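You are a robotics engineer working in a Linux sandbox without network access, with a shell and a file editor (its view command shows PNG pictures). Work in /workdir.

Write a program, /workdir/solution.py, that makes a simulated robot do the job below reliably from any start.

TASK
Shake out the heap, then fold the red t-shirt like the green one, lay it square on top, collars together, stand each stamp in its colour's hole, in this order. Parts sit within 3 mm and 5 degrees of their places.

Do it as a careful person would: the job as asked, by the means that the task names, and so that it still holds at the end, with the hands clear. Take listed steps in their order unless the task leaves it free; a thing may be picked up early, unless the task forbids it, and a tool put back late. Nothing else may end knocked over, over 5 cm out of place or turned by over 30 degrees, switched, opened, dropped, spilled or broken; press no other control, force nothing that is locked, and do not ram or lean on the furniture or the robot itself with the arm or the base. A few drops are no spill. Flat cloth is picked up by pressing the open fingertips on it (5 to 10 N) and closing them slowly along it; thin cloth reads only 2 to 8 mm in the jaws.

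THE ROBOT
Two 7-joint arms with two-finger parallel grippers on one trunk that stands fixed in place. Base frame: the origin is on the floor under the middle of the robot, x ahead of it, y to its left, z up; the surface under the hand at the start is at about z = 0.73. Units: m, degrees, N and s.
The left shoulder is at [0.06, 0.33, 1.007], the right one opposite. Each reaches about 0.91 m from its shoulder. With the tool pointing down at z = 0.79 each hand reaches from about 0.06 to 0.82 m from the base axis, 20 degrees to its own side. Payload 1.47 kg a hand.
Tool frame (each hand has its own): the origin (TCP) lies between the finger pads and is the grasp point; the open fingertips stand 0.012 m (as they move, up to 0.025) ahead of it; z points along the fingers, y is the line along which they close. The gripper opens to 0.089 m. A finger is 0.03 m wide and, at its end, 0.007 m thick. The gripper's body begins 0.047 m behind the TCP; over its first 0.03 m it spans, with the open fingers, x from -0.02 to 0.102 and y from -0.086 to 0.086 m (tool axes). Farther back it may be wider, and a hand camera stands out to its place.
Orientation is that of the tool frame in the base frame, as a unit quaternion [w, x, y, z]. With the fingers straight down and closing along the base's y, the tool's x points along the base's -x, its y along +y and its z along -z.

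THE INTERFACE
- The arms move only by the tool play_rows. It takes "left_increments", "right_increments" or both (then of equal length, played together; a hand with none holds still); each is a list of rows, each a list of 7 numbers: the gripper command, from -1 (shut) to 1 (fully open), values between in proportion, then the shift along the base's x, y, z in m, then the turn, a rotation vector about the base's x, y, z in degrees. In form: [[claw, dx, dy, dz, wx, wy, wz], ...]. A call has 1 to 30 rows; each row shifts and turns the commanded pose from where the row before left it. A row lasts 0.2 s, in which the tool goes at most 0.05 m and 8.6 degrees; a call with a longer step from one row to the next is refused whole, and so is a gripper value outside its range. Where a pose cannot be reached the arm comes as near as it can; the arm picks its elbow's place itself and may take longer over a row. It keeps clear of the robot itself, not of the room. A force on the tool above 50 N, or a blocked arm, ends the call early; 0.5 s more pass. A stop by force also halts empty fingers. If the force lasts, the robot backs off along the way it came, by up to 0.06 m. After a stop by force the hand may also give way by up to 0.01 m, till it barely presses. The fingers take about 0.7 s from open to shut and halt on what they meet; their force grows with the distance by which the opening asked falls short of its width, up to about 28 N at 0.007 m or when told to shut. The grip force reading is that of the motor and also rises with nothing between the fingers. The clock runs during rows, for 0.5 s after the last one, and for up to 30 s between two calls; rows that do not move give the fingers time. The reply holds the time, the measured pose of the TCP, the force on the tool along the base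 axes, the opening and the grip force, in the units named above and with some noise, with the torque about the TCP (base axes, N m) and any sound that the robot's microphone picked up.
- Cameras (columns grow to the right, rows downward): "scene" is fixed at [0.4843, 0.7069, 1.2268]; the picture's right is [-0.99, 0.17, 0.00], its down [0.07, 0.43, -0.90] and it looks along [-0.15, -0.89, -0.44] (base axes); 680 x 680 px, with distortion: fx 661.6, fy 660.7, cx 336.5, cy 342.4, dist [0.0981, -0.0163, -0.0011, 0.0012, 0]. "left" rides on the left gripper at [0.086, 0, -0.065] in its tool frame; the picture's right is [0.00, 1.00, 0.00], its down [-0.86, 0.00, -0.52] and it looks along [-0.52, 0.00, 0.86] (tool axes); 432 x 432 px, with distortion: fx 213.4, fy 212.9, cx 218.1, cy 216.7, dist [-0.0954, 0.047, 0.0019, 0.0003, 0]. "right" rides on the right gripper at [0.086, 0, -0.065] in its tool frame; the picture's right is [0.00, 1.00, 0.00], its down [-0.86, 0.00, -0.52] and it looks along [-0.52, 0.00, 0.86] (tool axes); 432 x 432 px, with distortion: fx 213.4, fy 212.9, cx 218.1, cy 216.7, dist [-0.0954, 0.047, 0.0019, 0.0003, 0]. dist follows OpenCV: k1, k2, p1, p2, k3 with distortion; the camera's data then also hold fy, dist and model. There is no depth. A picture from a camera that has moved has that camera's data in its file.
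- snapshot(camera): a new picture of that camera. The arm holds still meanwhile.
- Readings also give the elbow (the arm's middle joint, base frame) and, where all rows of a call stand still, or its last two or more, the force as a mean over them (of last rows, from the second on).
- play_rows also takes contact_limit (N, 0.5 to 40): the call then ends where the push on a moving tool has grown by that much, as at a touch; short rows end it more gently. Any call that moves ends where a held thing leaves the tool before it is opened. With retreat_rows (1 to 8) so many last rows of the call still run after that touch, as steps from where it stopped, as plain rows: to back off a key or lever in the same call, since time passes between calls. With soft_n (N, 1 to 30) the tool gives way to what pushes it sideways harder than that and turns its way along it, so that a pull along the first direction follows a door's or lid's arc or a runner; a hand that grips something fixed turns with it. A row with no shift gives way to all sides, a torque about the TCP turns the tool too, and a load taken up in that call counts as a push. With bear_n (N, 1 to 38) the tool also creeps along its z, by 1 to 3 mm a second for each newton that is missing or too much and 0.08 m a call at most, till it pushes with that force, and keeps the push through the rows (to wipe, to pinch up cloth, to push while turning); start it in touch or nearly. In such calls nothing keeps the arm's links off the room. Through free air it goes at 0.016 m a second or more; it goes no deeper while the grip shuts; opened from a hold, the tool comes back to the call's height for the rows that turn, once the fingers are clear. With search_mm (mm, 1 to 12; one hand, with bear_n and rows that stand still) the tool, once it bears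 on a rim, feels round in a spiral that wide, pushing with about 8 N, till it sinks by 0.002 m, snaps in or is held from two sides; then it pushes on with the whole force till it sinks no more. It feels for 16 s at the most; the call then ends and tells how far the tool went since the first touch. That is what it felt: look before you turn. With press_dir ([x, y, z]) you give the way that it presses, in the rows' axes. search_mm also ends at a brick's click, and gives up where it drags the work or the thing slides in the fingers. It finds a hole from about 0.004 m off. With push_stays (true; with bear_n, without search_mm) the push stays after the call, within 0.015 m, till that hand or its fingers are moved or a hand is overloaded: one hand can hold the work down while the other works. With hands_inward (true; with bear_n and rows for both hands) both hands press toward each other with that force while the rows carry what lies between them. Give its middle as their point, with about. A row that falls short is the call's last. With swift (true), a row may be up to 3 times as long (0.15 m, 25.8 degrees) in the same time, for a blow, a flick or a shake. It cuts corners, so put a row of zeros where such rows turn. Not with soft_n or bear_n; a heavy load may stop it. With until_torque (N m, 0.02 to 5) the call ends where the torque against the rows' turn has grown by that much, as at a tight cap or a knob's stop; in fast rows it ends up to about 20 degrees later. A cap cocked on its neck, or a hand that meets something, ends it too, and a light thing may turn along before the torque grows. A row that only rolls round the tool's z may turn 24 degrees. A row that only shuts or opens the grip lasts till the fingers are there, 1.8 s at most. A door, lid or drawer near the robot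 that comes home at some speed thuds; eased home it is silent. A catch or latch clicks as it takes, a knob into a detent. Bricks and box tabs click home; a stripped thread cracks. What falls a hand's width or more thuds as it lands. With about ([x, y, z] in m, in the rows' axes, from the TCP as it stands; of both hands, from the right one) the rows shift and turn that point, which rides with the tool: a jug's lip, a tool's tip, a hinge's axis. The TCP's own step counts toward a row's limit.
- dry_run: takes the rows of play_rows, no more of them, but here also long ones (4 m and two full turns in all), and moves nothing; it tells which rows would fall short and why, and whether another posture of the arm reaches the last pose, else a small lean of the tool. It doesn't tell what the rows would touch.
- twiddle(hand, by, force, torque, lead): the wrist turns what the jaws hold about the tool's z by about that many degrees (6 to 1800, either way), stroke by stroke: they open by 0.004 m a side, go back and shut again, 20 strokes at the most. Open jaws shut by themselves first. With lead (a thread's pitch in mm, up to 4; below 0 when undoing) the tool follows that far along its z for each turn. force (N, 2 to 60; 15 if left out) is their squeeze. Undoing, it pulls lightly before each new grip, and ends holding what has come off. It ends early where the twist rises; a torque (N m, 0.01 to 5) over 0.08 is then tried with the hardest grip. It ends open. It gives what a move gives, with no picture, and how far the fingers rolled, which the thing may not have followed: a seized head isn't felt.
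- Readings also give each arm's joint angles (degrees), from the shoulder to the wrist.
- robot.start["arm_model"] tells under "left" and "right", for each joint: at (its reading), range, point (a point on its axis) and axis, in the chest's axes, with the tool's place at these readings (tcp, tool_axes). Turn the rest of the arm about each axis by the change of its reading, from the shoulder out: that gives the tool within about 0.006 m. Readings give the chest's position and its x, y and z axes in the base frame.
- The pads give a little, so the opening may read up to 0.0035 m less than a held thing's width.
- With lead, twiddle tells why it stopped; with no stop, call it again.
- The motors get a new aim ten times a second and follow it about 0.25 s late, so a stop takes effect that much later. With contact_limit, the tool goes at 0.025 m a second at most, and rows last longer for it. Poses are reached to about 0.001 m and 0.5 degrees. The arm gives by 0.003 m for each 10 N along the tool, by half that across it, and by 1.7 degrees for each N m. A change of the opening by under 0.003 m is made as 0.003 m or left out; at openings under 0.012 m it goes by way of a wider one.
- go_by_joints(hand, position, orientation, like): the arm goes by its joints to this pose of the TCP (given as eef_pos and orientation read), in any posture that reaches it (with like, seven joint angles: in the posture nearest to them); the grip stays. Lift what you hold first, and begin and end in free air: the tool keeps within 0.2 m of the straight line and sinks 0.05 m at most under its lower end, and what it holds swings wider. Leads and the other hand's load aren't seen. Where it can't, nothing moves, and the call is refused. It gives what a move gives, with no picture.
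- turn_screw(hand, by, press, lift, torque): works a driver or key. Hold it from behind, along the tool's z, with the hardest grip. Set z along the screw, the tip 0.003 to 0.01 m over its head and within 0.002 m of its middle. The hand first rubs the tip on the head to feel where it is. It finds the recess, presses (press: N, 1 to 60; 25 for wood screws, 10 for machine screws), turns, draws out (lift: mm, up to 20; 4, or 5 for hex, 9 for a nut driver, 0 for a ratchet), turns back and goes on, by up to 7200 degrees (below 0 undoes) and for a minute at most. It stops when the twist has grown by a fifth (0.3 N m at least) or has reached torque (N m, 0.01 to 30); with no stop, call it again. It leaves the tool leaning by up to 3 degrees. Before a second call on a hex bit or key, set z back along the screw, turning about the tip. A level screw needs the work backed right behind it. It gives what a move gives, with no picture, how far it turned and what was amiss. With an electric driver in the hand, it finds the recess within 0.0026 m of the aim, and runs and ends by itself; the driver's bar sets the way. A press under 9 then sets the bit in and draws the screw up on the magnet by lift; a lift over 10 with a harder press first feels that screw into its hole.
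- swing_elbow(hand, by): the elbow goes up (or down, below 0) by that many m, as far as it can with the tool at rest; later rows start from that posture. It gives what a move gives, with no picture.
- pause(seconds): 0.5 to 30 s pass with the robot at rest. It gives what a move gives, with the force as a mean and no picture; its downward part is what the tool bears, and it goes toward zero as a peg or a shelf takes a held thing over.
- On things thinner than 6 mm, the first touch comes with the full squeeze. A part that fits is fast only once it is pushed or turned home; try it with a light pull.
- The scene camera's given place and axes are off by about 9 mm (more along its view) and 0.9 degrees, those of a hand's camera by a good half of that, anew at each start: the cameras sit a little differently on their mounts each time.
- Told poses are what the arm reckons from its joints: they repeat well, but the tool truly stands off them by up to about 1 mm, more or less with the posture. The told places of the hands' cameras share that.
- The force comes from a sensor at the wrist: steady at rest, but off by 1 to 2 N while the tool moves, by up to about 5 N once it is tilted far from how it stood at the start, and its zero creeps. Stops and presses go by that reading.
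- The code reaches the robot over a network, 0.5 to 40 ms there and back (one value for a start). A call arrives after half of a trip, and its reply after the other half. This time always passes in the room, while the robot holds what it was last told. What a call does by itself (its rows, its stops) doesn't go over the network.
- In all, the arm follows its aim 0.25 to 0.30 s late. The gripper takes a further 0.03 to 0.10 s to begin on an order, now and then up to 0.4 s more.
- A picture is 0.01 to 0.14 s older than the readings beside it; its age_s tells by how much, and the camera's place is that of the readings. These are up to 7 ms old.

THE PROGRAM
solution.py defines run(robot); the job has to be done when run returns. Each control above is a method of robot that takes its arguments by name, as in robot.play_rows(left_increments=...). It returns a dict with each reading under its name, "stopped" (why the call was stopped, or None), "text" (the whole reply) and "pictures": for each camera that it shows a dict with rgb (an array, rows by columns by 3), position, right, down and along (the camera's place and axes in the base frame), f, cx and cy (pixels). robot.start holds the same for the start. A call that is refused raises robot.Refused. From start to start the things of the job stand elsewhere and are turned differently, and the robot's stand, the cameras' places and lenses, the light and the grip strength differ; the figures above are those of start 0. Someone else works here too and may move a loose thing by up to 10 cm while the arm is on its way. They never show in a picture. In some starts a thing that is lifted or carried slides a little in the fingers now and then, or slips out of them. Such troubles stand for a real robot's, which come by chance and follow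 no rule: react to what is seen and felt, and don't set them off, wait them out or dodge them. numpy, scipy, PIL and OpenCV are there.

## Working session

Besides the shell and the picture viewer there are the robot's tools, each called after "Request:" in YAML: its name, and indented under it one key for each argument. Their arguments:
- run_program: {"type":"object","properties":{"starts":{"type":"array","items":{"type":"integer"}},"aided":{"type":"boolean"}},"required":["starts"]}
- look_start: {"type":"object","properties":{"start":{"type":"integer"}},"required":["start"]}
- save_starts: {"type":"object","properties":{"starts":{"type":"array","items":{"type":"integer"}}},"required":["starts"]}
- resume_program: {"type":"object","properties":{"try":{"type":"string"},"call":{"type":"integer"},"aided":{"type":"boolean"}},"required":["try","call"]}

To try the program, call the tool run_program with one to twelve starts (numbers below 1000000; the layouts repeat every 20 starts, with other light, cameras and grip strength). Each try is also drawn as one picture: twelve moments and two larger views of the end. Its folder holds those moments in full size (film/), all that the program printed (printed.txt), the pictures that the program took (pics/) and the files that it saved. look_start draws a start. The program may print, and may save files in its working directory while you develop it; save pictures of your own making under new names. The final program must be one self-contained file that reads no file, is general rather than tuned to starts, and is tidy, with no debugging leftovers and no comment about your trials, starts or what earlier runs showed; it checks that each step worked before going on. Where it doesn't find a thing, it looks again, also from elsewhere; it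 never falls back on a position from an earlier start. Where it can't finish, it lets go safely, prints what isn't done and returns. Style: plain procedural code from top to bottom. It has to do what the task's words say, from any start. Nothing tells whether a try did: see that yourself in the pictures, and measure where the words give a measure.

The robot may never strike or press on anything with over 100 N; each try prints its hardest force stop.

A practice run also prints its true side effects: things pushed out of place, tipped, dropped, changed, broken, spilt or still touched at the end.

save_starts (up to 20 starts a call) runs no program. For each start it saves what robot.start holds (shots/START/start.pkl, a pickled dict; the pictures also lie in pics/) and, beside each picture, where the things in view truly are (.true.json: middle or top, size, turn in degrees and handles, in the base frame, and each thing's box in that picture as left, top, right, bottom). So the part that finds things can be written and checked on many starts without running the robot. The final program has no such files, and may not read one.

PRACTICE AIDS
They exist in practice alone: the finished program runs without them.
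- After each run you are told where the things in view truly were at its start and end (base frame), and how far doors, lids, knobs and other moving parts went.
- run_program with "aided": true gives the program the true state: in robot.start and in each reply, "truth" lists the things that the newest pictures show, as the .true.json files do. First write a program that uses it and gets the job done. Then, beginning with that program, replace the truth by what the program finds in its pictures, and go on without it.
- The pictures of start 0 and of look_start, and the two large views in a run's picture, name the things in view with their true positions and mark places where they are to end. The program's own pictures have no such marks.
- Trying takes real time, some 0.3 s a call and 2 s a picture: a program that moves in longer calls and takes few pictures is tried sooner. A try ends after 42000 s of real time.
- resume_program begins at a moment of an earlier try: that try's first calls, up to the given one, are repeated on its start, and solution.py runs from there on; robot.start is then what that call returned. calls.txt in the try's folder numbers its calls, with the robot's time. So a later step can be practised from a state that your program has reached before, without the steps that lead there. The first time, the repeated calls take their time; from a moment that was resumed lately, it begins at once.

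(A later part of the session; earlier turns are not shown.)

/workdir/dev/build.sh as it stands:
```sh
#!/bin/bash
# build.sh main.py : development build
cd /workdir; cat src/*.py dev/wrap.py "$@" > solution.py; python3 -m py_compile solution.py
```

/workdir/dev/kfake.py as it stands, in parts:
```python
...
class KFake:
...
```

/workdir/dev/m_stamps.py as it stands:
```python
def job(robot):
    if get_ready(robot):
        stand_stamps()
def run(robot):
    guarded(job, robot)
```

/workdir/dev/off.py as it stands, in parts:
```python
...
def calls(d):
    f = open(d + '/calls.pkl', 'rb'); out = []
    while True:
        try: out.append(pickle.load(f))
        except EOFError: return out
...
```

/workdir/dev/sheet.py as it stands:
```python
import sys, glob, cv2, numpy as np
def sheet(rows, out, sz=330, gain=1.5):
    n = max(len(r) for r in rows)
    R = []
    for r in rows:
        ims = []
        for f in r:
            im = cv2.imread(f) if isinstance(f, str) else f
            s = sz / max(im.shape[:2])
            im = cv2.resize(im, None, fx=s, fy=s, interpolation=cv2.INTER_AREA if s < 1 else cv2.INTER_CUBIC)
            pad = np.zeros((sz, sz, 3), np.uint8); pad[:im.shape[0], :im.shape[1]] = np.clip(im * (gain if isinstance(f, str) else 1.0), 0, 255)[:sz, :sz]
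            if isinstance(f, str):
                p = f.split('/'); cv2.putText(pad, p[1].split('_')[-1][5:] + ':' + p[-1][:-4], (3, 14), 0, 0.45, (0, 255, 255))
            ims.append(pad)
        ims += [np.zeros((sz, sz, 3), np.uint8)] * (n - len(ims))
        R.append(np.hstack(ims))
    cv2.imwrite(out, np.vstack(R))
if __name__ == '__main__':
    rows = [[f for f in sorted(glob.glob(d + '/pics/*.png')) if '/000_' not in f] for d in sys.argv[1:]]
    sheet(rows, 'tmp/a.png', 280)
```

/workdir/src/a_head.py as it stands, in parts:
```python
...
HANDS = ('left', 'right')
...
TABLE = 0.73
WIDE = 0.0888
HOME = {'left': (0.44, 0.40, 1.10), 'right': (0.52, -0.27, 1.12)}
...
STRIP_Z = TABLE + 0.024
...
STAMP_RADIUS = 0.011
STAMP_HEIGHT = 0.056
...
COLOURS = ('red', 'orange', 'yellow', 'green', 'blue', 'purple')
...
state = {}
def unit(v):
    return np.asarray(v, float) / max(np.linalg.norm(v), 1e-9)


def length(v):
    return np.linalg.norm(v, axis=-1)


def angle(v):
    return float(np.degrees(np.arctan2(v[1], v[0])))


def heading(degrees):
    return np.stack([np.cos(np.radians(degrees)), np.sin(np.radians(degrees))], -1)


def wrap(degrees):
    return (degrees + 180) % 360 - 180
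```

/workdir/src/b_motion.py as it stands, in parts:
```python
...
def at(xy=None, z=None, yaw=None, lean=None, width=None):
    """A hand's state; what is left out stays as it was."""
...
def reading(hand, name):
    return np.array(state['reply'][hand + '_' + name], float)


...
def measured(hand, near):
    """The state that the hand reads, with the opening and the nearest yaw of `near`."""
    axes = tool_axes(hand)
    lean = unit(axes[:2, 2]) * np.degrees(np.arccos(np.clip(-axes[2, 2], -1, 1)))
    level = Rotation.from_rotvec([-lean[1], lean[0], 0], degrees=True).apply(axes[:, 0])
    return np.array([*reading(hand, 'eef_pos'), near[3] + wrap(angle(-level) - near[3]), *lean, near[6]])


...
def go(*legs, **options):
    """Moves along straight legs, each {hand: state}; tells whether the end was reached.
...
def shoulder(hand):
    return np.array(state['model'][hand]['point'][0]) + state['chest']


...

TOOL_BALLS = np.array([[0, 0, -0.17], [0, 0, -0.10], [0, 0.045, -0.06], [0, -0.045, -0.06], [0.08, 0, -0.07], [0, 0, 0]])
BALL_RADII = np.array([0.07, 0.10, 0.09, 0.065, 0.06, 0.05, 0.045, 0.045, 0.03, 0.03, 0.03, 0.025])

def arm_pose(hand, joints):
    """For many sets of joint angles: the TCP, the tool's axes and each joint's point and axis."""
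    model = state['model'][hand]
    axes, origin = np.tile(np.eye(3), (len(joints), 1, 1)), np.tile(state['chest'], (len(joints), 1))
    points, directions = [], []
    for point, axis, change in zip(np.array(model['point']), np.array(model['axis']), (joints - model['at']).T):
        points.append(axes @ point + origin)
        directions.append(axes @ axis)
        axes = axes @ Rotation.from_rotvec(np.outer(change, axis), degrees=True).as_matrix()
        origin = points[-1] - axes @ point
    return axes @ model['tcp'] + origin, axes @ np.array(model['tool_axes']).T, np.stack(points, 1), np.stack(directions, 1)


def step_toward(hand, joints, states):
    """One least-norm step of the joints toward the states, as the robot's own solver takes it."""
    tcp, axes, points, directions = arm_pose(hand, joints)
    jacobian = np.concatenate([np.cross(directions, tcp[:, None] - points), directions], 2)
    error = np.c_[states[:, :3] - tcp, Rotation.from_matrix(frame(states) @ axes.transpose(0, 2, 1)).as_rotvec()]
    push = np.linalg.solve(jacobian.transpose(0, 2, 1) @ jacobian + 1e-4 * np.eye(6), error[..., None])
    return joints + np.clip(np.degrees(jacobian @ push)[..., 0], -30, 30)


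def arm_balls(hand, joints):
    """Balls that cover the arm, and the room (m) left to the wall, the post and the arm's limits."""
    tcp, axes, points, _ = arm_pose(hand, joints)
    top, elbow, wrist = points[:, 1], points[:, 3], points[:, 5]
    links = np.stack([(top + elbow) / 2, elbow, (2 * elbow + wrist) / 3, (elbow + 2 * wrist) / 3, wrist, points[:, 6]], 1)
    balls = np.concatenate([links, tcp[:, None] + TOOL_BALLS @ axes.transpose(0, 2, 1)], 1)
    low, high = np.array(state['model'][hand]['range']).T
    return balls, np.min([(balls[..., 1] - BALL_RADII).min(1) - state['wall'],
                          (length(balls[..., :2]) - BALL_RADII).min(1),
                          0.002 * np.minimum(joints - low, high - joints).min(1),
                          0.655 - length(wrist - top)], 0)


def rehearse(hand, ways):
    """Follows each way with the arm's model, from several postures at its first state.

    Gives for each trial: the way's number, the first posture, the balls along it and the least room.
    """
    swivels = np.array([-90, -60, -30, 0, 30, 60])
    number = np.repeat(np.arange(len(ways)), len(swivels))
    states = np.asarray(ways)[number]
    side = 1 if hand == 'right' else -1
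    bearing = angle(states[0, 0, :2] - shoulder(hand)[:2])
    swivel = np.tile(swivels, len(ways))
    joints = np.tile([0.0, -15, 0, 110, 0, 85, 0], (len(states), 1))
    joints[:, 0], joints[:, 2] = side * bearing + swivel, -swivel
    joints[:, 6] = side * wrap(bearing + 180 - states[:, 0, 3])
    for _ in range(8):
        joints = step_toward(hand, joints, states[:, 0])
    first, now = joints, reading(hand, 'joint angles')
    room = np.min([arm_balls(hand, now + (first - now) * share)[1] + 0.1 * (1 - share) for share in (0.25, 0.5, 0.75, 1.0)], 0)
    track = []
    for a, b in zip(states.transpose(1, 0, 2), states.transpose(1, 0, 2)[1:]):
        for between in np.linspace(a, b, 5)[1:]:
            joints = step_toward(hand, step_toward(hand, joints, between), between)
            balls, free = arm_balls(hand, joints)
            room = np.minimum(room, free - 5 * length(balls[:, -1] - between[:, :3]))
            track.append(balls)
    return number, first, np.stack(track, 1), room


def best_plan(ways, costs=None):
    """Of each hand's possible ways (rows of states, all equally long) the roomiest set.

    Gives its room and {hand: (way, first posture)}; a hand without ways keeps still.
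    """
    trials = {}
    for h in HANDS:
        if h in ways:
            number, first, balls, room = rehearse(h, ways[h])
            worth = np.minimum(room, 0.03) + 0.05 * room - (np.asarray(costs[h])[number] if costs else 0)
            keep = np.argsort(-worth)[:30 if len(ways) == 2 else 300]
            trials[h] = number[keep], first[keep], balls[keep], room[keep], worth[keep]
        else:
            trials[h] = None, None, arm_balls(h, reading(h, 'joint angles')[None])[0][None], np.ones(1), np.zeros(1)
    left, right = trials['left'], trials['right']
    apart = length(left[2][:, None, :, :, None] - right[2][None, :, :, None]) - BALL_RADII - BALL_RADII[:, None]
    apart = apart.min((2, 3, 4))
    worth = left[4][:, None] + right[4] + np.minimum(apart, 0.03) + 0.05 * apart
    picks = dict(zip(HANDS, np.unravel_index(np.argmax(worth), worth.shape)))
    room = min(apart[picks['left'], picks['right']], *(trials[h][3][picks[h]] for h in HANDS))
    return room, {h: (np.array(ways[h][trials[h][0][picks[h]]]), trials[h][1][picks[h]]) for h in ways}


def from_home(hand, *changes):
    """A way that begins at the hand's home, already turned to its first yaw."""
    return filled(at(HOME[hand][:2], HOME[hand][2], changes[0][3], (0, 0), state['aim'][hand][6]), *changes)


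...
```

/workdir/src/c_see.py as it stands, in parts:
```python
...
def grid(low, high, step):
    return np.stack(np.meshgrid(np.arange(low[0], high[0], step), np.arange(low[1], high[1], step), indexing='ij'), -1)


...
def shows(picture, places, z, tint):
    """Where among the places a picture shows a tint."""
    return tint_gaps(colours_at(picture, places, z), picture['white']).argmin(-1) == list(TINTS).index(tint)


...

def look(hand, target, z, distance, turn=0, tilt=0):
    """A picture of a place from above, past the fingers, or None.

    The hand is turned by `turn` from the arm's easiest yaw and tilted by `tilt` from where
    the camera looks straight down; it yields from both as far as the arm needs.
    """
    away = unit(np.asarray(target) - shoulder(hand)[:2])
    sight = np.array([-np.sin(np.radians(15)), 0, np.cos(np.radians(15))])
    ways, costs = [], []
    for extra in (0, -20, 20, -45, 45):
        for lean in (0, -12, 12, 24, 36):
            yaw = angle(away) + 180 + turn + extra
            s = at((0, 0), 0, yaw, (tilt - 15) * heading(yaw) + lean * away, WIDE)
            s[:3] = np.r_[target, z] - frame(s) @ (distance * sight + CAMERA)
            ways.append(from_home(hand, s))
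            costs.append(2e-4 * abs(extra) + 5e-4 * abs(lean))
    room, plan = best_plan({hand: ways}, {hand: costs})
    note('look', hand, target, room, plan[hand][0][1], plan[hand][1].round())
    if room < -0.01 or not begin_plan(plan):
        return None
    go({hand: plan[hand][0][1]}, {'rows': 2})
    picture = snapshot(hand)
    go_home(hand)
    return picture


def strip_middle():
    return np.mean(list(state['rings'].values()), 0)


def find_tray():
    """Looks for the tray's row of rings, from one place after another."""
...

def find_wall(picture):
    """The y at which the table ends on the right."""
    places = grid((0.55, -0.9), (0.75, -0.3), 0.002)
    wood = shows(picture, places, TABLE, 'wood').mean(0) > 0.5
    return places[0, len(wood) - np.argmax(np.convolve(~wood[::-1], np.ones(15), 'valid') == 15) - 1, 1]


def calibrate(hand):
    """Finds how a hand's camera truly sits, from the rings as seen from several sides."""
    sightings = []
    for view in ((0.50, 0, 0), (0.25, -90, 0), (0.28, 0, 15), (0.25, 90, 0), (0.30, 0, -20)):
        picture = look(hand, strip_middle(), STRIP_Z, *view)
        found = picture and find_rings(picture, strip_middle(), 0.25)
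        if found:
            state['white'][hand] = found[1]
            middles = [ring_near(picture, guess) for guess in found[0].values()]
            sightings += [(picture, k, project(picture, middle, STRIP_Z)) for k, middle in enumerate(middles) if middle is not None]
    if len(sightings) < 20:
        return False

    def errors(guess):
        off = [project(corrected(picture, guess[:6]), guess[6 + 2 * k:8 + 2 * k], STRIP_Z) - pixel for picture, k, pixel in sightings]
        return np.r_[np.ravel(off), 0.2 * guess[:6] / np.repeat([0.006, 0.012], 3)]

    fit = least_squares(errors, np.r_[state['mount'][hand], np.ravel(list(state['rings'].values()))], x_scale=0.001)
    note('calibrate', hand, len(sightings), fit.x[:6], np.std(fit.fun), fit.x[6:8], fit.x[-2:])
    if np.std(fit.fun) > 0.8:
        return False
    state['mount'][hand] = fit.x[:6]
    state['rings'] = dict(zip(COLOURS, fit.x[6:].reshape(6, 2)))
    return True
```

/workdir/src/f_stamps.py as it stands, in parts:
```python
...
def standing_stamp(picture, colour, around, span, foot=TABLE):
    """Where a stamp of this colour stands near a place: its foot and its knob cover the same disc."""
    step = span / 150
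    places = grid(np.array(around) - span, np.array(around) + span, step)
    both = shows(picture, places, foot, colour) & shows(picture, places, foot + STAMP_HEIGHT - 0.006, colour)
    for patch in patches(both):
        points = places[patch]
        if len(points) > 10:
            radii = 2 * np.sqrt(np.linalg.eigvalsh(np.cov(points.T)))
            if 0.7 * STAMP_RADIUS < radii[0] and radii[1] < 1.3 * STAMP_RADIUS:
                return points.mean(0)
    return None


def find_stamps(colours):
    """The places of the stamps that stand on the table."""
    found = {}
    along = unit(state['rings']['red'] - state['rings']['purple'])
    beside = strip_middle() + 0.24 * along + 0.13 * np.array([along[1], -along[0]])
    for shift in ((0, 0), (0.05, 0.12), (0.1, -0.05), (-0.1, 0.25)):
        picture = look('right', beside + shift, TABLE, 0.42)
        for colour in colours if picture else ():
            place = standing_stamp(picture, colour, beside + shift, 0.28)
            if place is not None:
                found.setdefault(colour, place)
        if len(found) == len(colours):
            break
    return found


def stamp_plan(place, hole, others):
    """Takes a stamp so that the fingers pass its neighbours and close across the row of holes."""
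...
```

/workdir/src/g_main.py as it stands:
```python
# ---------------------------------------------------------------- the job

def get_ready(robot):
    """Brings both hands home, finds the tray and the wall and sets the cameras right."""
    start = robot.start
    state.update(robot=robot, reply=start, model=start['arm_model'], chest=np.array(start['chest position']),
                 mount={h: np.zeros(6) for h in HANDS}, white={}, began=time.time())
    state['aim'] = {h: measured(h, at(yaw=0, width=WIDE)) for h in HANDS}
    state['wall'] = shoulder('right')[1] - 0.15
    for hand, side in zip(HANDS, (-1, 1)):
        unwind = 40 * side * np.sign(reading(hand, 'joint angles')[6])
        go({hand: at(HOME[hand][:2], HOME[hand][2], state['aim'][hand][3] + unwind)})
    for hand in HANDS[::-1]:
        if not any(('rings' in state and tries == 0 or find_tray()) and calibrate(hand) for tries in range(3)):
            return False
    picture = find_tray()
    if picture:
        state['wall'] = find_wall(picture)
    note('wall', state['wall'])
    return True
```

View /workdir/tmp/a.png

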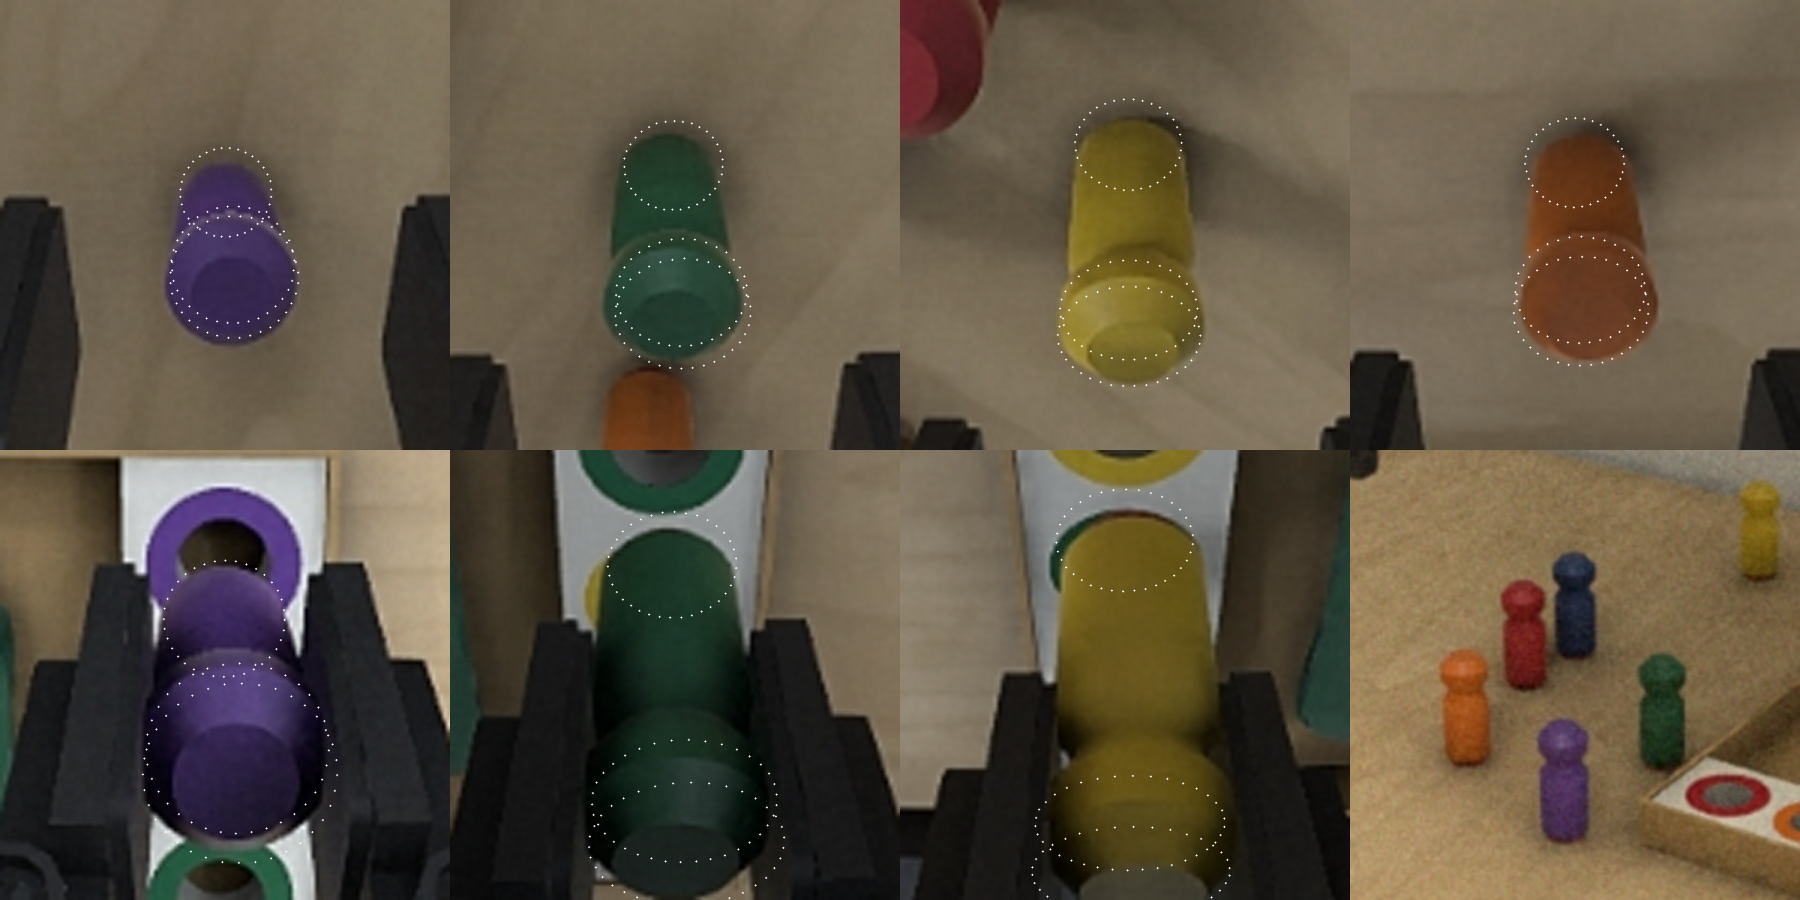

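```bash
cd /workdir && python3 - <<'EOF'
s=open('src/b_motion.py').read()
i=s.index('TOOL_BALLS ='); j=s.index('def arm_pose')
s=s[:i]+'''TOOL_BALLS = np.array([[0, 0, -0.25], [0, 0, -0.17], [0, 0, -0.10], [0, 0.045, -0.06], [0, -0.045, -0.06], [0.085, 0, -0.075], [0, 0, 0]])
BALL_RADII = np.array([0.08, 0.065, 0.06, 0.08, 0.06, 0.05, 0.05, 0.045, 0.045, 0.042, 0.03, 0.03, 0.027, 0.025])
ELBOW_TILTS = np.array([(0, 0), (90, 12), (90, 24), (90, 38), (-90, -12), (-90, -24), (-90, -38), (-90, 15)])


'''+s[j:]
s=s.replace('''    tcp, axes, points, _ = arm_pose(hand, joints)
    top, elbow, wrist = points[:, 1], points[:, 3], points[:, 5]
    links = np.stack([(top + elbow) / 2, elbow, (2 * elbow + wrist) / 3, (elbow + 2 * wrist) / 3, wrist, points[:, 6]], 1)
''','''    tcp, axes, points, directions = arm_pose(hand, joints)
    top, elbow, wrist = points[:, 1], points[:, 3], points[:, 5]
    links = np.stack([(top + elbow) / 2, elbow, elbow - 0.06 * directions[:, 3], (2 * elbow + wrist) / 3, (elbow + 2 * wrist) / 3,
                      wrist - 0.045 * directions[:, 5], wrist + 0.045 * directions[:, 5]], 1)
''')
i=s.index("    swivels = np.array"); j=s.index("def best_plan")
s=s[:i]+'''    number = np.repeat(np.arange(len(ways)), len(ELBOW_TILTS))
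    states = np.asarray(ways)[number]
    side = 1 if hand == 'right' else -1
    bearing = angle(states[0, 0, :2] - shoulder(hand)[:2])
    swivel, tilt = np.tile(ELBOW_TILTS, (len(ways), 1)).T
    joints = np.tile([0.0, 0, 0, 105, 0, 85, 0], (len(states), 1))
    joints[:, 0], joints[:, 1], joints[:, 2] = side * bearing + swivel, tilt, -swivel
    joints[:, 6] = side * wrap(bearing + 180 - states[:, 0, 3])
    for _ in range(8):
        joints = step_toward(hand, joints, states[:, 0])
    first, now = joints, reading(hand, 'joint angles')
    room = np.min([arm_balls(hand, now + (first - now) * share)[1] + 0.03 * (1 - share) for share in (0.25, 0.5, 0.75, 1.0)], 0)
    track = []
    for a, b in zip(states.transpose(1, 0, 2), states.transpose(1, 0, 2)[1:]):
        steps = int(max(length((b - a)[:, :3]).max() / 0.1, length((b - a)[:, 3:6]).max() / 24)) + 1
        for quarter in np.array_split(np.linspace(a, b, 4 * steps + 1)[1:], 4):
            for between in quarter:
                before, joints = joints, step_toward(hand, joints, between)
                balls, free = arm_balls(hand, joints)
                room = np.min([room, free, 0.003 * (20 - np.abs(joints - before).max(1))], 0)
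            track.append(balls)
    return number, first, np.stack(track, 1), room


'''+s[j:]
open('src/b_motion.py','w').write(s)

s=open('src/c_see.py').read()
s=s.replace('''    for view in ((0.50, 0, 0), (0.25, -90, 0), (0.28, 0, 15), (0.25, 90, 0), (0.30, 0, -20)):
        picture = look(hand, strip_middle(), STRIP_Z, *view)
''','''    for aside, distance, turn in ((0.02, 0.52, 0), (0, 0.25, -90), (0, 0.25, 90), (0.16, 0.36, -30), (-0.14, 0.36, -30)):
        picture = look(hand, strip_middle() + (0, aside), STRIP_Z, distance, turn if hand == 'right' else -turn)
''')
s=s.replace("0.2 * guess[:6] / np.repeat([0.006, 0.012], 3)]","0.4 * guess[:6] / np.repeat([0.005, 0.008], 3)]")
s=s.replace("def look(hand, target, z, distance, turn=0, tilt=0):","def look(hand, target, z, distance, turn=0):")
s=s.replace('''    The hand is turned by `turn` from the arm's easiest yaw and tilted by `tilt` from where
    the camera looks straight down; it yields from both as far as the arm needs.
''','''    The hand is turned by `turn` from the arm's easiest yaw, as far as the arm allows.
''').replace("(tilt - 15) * heading(yaw) + lean * away","lean * away - 15 * heading(yaw)")
i=s.index('def find_wall'); j=s.index('def calibrate')
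s=s[:i]+'''def beside_tray():
    """The middle of the table's part beyond the tray, where the stamps wait."""
    return strip_middle() + (0.24, -0.13)


def find_wall():
    """The y at which the table ends on the right."""
    picture = look('right', beside_tray(), TABLE, 0.42)
    if picture is None:
        return state['wall']
    places = grid(beside_tray() - (0.08, 0.45), beside_tray() + (0.08, 0), 0.002)
    return places[0, np.argmax(shows(picture, places, TABLE, 'wood').mean(0) > 0.5), 1]


'''+s[j:]
open('src/c_see.py','w').write(s)
s=open('src/g_main.py').read()
s=s.replace('''    picture = find_tray()
    if picture:
        state['wall'] = find_wall(picture)
''','''    state['wall'] = find_wall()
''')
open('src/g_main.py','w').write(s)
s=open('src/f_stamps.py').read()
s=s.replace("both = shows(picture, places, foot, colour) & shows(picture, places, foot + STAMP_HEIGHT - 0.006, colour)","both = shows(picture, places, foot + 0.005, colour) & shows(picture, places, foot + STAMP_HEIGHT - 0.003, colour)")
s=s.replace("0.7 * STAMP_RADIUS < radii[0]","0.5 * STAMP_RADIUS < radii[0]")
s=s.replace('''    along = unit(state['rings']['red'] - state['rings']['purple'])
    beside = strip_middle() + 0.24 * along + 0.13 * np.array([along[1], -along[0]])
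''','''    beside = beside_tray()
''')
open('src/f_stamps.py','w').write(s)
EOF
python3 - <<'EOF'
import sys,time; sys.path.insert(0,'/workdir/dev')
import off
from kfake import *
off.note=lambda *a: print('  ',*[round(v,3) if isinstance(v,float) else v for v in a])
for k in (1,13,15):
    robot=KFake(k); st=robot.start
    state.update(robot=robot,reply=st,mount={h:np.zeros(6) for h in HANDS},white={},wall=-0.48)
    state['aim']={h: measured(h, at(yaw=0,width=WIDE)) for h in HANDS}
    for hand, side in zip(HANDS, (-1, 1)):
        unwind = 40 * side * np.sign(reading(hand, 'joint angles')[6])
        go({hand: at(HOME[hand][:2], HOME[hand][2], state['aim'][hand][3] + unwind)})
    robot.worst=[]
    t=np.array([0.367,-0.125-0.2*(k==13)])
    look('right',(0.42,-0.22),STRIP_Z,0.42)
    for h in HANDS[::-1]:
        for aside, distance, turn in ((0.02, 0.52, 0), (0, 0.25, -90), (0, 0.25, 90), (0.16, 0.36, -30), (-0.14, 0.36, -30)): look(h,t+(0,aside),STRIP_Z,distance,turn if h=='right' else -turn)
    print(np.min(robot.worst,0),np.max(robot.worst,0)[3])
state['rings']=dict(zip(COLOURS,np.linspace((0.482,-0.125),(0.251,-0.125),6)))
for pl in ((0.6,-0.2),(0.68,-0.42),(0.55,-0.43),(0.68,-0.09)):
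  for c in ('red','purple'):
    t=time.time(); room,plan=stamp_plan(np.array(pl),state['rings'][c],[np.array(pl)+[0.05,0]]); print(round(time.time()-t,2),round(room,3),plan['right'][0][1],plan['right'][0][-1][3],plan['right'][1].round())
EOF
```

```text
   look right (0.42, -0.22) 0.037 [  0.3567  -0.2394   1.089  197.0098  14.3438   4.388    0.0888] [-67.  -6.  70.  94.   6.  88. -14.]
   look right [ 0.367 -0.105] 0.041 [  0.3136  -0.1442   1.189  216.2587  12.0953   8.8715   0.0888] [-67.  -6.  70.  94.   6.  88. -33.]
   look right [ 0.367 -0.125] 0.036 [  0.3302  -0.0699   0.919  123.7546   8.3346 -12.4714   0.0888] [ 7. -2. -0. 94. -0. 88. 64.]
   look right [ 0.367 -0.125] 0.032 [  0.4038  -0.1801   0.919  303.7546  -8.3346  12.4714   0.0888] [   7.   -2.    0.   94.   -0.   88. -116.]
   look right [0.367 0.035] 0.032 [  0.3047   0.0124   1.029  199.9499  14.0999   5.118    0.0888] [  7.  -2.   0.  94.  -0.  88. -12.]
   look right [ 0.367 -0.265] 0.037 [  0.304   -0.2445   1.029  161.9761  14.2639  -4.6412   0.0888] [ 114.    6. -110.   94.    6.   88.   21.]
   look left [ 0.367 -0.105] 0.051 [  0.3288  -0.0509   1.189  125.2098   8.6486 -12.2557   0.0888] [-10. -17.  -0. 113.  -0.  85. -65.]
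   look left [ 0.367 -0.125] 0.039 [  0.3121  -0.162    0.919  214.0057  12.4347   8.3891   0.0888] [-10. -17.  -0. 113.  -0.  85.  24.]
   look left [ 0.367 -0.125] 0.049 [  0.4219  -0.088    0.919   34.0057 -12.4347  -8.3891   0.0888] [-121.   33.  130.  112.  -25.   91. -132.]
   look left [0.367 0.035] 0.051 [  0.3027   0.0509   1.029  166.1423  14.5634  -3.5927   0.0888] [-10. -17.  -0. 113.  -0.  85. -24.]
   look left [ 0.367 -0.265] 0.033 [  0.2862  -0.1789   1.011  147.2885  18.1227 -18.7706   0.0888] [-10. -17.  -0. 113.  -0.  85. -43.]
[0.0617 0.0311 0.0473 0.    ] 0.0079827196059494
   look right (0.42, -0.22) 0.036 [  0.3567  -0.2394   1.089  197.0054  14.3442   4.3869   0.0888] [-67.  -6.  70.  94.   6.  88. -14.]
   look right [ 0.367 -0.305] 0.038 [  0.301   -0.3104   1.189  184.674   14.9501   1.2223   0.0888] [-67.  -6.  70.  94.   6.  88.  -2.]
   look right [ 0.367 -0.325] 0.029 [  0.3659  -0.2588   0.919   90.9517   0.2492 -14.9979   0.0888] [ 7. -2. -0. 94. -0. 88. 96.]
   look right [ 0.367 -0.325] 0.016 [  0.3209  -0.3726   0.919  225.9517  10.429   10.7813   0.0888] [-67.  -6.  70.  94.   6.  88. -43.]
   look right [ 0.367 -0.165] 0.03 [  0.3008  -0.163    1.029  178.2707  14.9932  -0.4527   0.0888] [-67.  -6.  70.  94.   6.  88.   5.]
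   look right [ 0.367 -0.465] 0.015 [  0.276   -0.3897   1.011  126.2787  19.8618 -16.9197   0.0888] [ 7. -2. -0. 94. -0. 88. 61.]
   look left [ 0.367 -0.305] 0.031 [  0.2994  -0.1652   1.1657 115.8057  11.7536 -24.3074   0.0888] [-10. -17.   0. 113.  -0.  85. -75.]
   look left [ 0.367 -0.325] 0.042 [  0.3047  -0.3025   0.919  160.116   14.1057  -5.1018   0.0888] [-10. -17.  -0. 113.  -0.  85. -30.]
   look left [ 0.367 -0.325] 0.041 [  0.4115  -0.2647   0.9152  25.116   -8.4883 -17.2322   0.0888] [-121.   33.  130.  112.  -25.   91. -141.]
   look left [ 0.367 -0.165] 0.039 [  0.3086  -0.1337   1.029  151.8125  13.2211  -7.0854   0.0888] [-10. -17.  -0. 113.  -0.  85. -39.]
   look left [ 0.367 -0.465] 0.041 [  0.3206  -0.3002   0.9791  96.1172  10.2451 -37.3029   0.0888] [-10. -17.   0. 113.  -0.  85. -94.]
[0.0541 0.0148 0.0317 0.    ] 0.008005373680191665
   look right (0.42, -0.22) 0.037 [  0.3566  -0.2394   1.089  196.9908  14.3453   4.3833   0.0888] [-67.  -6.  70.  94.   6.  88. -14.]
   look right [ 0.367 -0.105] 0.041 [  0.3136  -0.1442   1.189  216.2377  12.0986   8.867    0.0888] [-67.  -6.  70.  94.   6.  88. -33.]
   look right [ 0.367 -0.125] 0.036 [  0.3302  -0.0699   0.919  123.7331   8.3299 -12.4745   0.0888] [ 7. -2. -0. 94.  0. 88. 64.]
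   look right [ 0.367 -0.125] 0.032 [  0.4038  -0.1801   0.919  303.7331  -8.3299  12.4745   0.0888] [   7.   -2.   -0.   94.    0.   88. -116.]
   look right [0.367 0.035] 0.032 [  0.3047   0.0124   1.029  199.9329  14.1014   5.1138   0.0888] [  7.  -2.  -0.  94.   0.  88. -13.]
   look right [ 0.367 -0.265] 0.036 [  0.304   -0.2445   1.029  161.9545  14.2622  -4.6466   0.0888] [-67.  -6.  70.  94.   6.  88.  21.]
   look left [ 0.367 -0.105] 0.051 [  0.3288  -0.0509   1.189  125.2124   8.6491 -12.2553   0.0888] [-10. -17.   0. 113.  -0.  85. -65.]
   look left [ 0.367 -0.125] 0.039 [  0.3121  -0.1621   0.919  214.0085  12.4343   8.3897   0.0888] [-10. -17.  -0. 113.  -0.  85.  24.]
   look left [ 0.367 -0.125] 0.049 [  0.4219  -0.0879   0.919   34.0085 -12.4343  -8.3897   0.0888] [-121.   33.  130.  112.  -25.   91. -132.]
   look left [0.367 0.035] 0.051 [  0.3027   0.0509   1.029  166.142   14.5634  -3.5928   0.0888] [-10. -17.   0. 113.  -0.  85. -24.]
   look left [ 0.367 -0.265] 0.033 [  0.2862  -0.1789   1.011  147.2922  18.1239 -18.7695   0.0888] [-10. -17.   0. 113.  -0.  85. -43.]
[0.0686 0.0313 0.047  0.    ] 0.007965005315914703
1.01 0.036 [  0.6    -0.2     0.86  180.     -0.      0.      0.044] 180.0 [ 7. -2. -0. 94.  0. 88.  7.]
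0.95 0.031 [  0.6    -0.2     0.86  180.    -12.      0.      0.044] 180.0 [ 7. -2. -0. 94.  0. 88.  7.]
1.0 0.035 [  0.68   -0.42    0.86  270.     -0.    -24.      0.044] 360.0 [  7.  -2.  -0.  94.   0.  88. -83.]
1.03 0.035 [  0.68   -0.42    0.86  270.     -0.    -24.      0.044] 180.0 [  7.  -2.  -0.  94.   0.  88. -83.]
1.0 0.025 [  0.55   -0.43    0.86  270.     -0.    -24.      0.044] 360.0 [  7.  -2.  -0.  94.   0.  88. -83.]
0.99 0.025 [  0.55   -0.43    0.86  270.     -0.    -24.      0.044] 180.0 [  7.  -2.  -0.  94.   0.  88. -83.]
1.03 0.036 [  0.68   -0.09    0.86  180.     -0.      0.      0.044] 180.0 [ 7. -2. -0. 94.  0. 88.  7.]
1.0 0.036 [  0.68    -0.09     0.86   210.      10.3923   6.       0.044 ] 360.0 [  7.  -2.  -0.  94.   0.  88. -23.]
```

```bash
cd /workdir && python3 - <<'EOF'
s=open('src/b_motion.py').read()
s=s.replace('''    for _ in range(8):
        joints = step_toward(hand, joints, states[:, 0])
''','''    for rounds in range(16):
        joints[:, 1] = np.where((tilt != 0) & (rounds < 12), tilt, joints[:, 1])
        joints = step_toward(hand, joints, states[:, 0])
''')
s=s.replace("0.003 * (20 - np.abs(joints - before).max(1))","0.005 * (20 - np.abs(joints - before).max(1))")
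s=s.replace("worth = np.minimum(room, 0.03) + 0.05 * room - (np.asarray(costs[h])[number] if costs else 0)",
"""worth = np.minimum(room, 0.04) + 0.05 * room - 2e-5 * np.abs(first - reading(h, 'joint angles'))[:, :3].max(1)
            worth -= np.asarray(costs[h])[number] if costs else 0""")
s=s.replace("np.minimum(apart, 0.03)","np.minimum(apart, 0.04)")
open('src/b_motion.py','w').write(s)
EOF
cat > tmp/t1.py <<'EOF'
import sys,time; sys.path.insert(0,'/workdir/dev')
import off
from kfake import *
off.note=lambda *a: print('  ',*[round(v,3) if isinstance(v,float) else v for v in a])
for k in (15,):
    robot=KFake(k); st=robot.start
    state.update(robot=robot,reply=st,mount={h:np.zeros(6) for h in HANDS},white={},wall=-0.48)
    state['aim']={h: measured(h, at(yaw=0,width=WIDE)) for h in HANDS}
    for hand, side in zip(HANDS, (-1, 1)):
        unwind = 40 * side * np.sign(reading(hand, 'joint angles')[6])
        go({hand: at(HOME[hand][:2], HOME[hand][2], state['aim'][hand][3] + unwind)})
    robot.worst=[]
    for h in HANDS: print(rehearse(h,[from_home(h,at((0.5,0),1.0,200))])[1].round())
    t=np.array([0.367,-0.125-0.2*(k==13)])
    look('right',(0.42,-0.22),STRIP_Z,0.42)
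    for h in HANDS[::-1]:
        for aside, distance, turn in ((0.02, 0.52, 0), (0, 0.25, -90), (0, 0.25, 90), (0.16, 0.36, -30), (-0.14, 0.36, -30)): look(h,t+(0,aside),STRIP_Z,distance,turn if h=='right' else -turn)
    print(np.min(robot.worst,0),np.max(robot.worst,0)[3])
state['rings']=dict(zip(COLOURS,np.linspace((0.482,-0.125),(0.251,-0.125),6)))
for pl in ((0.6,-0.2),(0.68,-0.42),(0.55,-0.43),(0.68,-0.09)):
  for c in ('red','purple'):
    t=time.time(); room,plan=stamp_plan(np.array(pl),state['rings'][c],[np.array(pl)+[0.05,0]]); print(round(time.time()-t,2),round(room,3),plan['right'][0][1],plan['right'][0][-1][3],plan['right'][1].round())
EOF
python3 tmp/t1.py
```

```text
[[ -10.  -17.    0.  113.   -0.   85.   10.]
 [ 131.   21. -149.  113.   11.   86.   -1.]
 [ 120.   24. -141.  112.   15.   87.   -4.]
 [  96.   36. -128.  111.   27.   92.  -17.]
 [ -49.  -21.   31.  113.   11.   86.   -1.]
 [ -60.  -24.   39.  112.   15.   87.   -4.]
 [ -84.  -36.   52.  111.   27.   92.  -17.]
 [-151.   21.  148.  113.  -11.   86.   20.]]
[[   7.   -2.   -0.   94.    0.   88.  -13.]
 [ 103.   11. -104.   94.   10.   89.  -21.]
 [  92.   24. -103.   93.   23.   93.  -31.]
 [  84.   38. -108.   91.   36.   99.  -41.]
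 [ -77.  -11.   76.   94.   10.   89.  -21.]
 [ -88.  -24.   77.   93.   23.   93.  -31.]
 [ -96.  -38.   72.   91.   36.   99.  -41.]
 [ -84.   14.  102.   94.  -14.   90.   -1.]]
   look right (0.42, -0.22) 0.046 [  0.3566  -0.2394   1.089  196.9908  14.3453   4.3833   0.0888] [-77. -11.  76.  94.  10.  89. -18.]
   look right [ 0.367 -0.105] 0.056 [  0.3136  -0.1442   1.189  216.2377  12.0986   8.867    0.0888] [-77. -11.  76.  94.  10.  89. -37.]
   look right [ 0.367 -0.125] 0.053 [  0.3136  -0.0858   0.919  143.7331  12.0941  -8.8732   0.0888] [-77. -11.  76.  94.  10.  89.  35.]
   look right [ 0.367 -0.125] 0.075 [  0.4038  -0.1801   0.919  303.7331  -8.3299  12.4745   0.0888] [ -77.  -11.   76.   94.   10.   89. -125.]
   look right [0.367 0.035] 0.044 [  0.3047   0.0124   1.029  199.9329  14.1014   5.1138   0.0888] [-77. -11.  76.  94.  10.  89. -21.]
   look right [ 0.367 -0.265] 0.046 [  0.304   -0.2445   1.029  161.9545  14.2622  -4.6466   0.0888] [-77. -11.  76.  94.  10.  89.  17.]
   look left [ 0.367 -0.105] 0.085 [  0.3288  -0.0509   1.189  125.2124   8.6491 -12.2553   0.0888] [-10. -17.   0. 113.  -0.  85. -65.]
   look left [ 0.367 -0.125] 0.058 [  0.3121  -0.1621   0.919  214.0085  12.4343   8.3897   0.0888] [-10. -17.  -0. 113.  -0.  85.  24.]
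   look left [ 0.367 -0.125] 0.077 [  0.4059  -0.0714   0.919   54.0085  -8.815  -12.1366   0.0888] [ -10.  -17.   -0.  113.   -0.   85. -136.]
   look left [0.367 0.035] 0.084 [  0.3027   0.0509   1.029  166.142   14.5634  -3.5928   0.0888] [-10. -17.   0. 113.  -0.  85. -24.]
   look left [ 0.367 -0.265] 0.055 [  0.2862  -0.1789   1.011  147.2922  18.1239 -18.7695   0.0888] [-10. -17.   0. 113.  -0.  85. -43.]
[0.0686 0.0441 0.0563 0.    ] 0.014886072437834016
1.12 0.082 [  0.6    -0.2     0.86  150.     -0.      0.      0.044] 180.0 [-88. -24.  77.  93.  23.  93.  19.]
1.08 0.039 [  0.6    -0.2     0.86  210.     -0.     -0.      0.044] 180.0 [-88. -24.  77.  93.  23.  93. -41.]
1.15 0.035 [  0.68   -0.42    0.86  270.     -0.    -24.      0.044] 360.0 [  7.  -2.  -0.  94.   0.  88. -83.]
1.1 0.035 [  0.68   -0.42    0.86  270.     -0.    -24.      0.044] 180.0 [  7.  -2.  -0.  94.   0.  88. -83.]
1.13 0.025 [  0.55   -0.43    0.86  270.     -0.    -24.      0.044] 360.0 [  7.  -2.  -0.  94.   0.  88. -83.]
1.09 0.025 [  0.55   -0.43    0.86  270.     -0.    -24.      0.044] 180.0 [  7.  -2.  -0.  94.   0.  88. -83.]
1.1 0.052 [  0.68   -0.09    0.86  150.     -0.      0.      0.044] 180.0 [-88. -24.  77.  93.  23.  93.  19.]
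1.08 0.039 [  0.68   -0.09    0.86  210.     -0.     -0.      0.044] 180.0 [-88. -24.  77.  93.  23.  93. -41.]
```

```bash
cd /workdir && dev/build.sh dev/m_stamps.py && cat > dev/srep.py <<'EOF'
import sys,re; sys.path.insert(0,'/workdir/dev')
from off import *
for d in sys.argv[1:]:
    cs=calls(d); T={}
    for c in cs:
        for t in c[2].get('truth',[]): T[t['name']]=t
    tray=T['gift tray']; a=tray['yaw']+90
    err=[]
    for k,c in enumerate(COLOURS):
        hole=np.array(tray['centre'][:2])+heading(a)*(2.5-k)*0.046+heading(a+90)*0.117
        t=T[c+' peg stamp']; err.append('%d/%d'%(1000*length(t['centre'][:2]-hole),t['tilt']))
    txt=open(d+'/log.txt').read()
    print(d[5:],*err,'tray',tray['centre'][:2],tray['yaw'],'searches',sum('search_mm' in c[1] for c in cs),'wall',re.findall(r'\* wall (\S+)',txt),'leant',re.findall(r'up to (\d+) N',txt),'reach',txt.count('out of reach'),'left',txt.count('left the'),'CRASH' if 'CRASH' in txt else '','REFUSED' if 'REFUSED' in txt else '')
EOF
```

```text
(no output)
```

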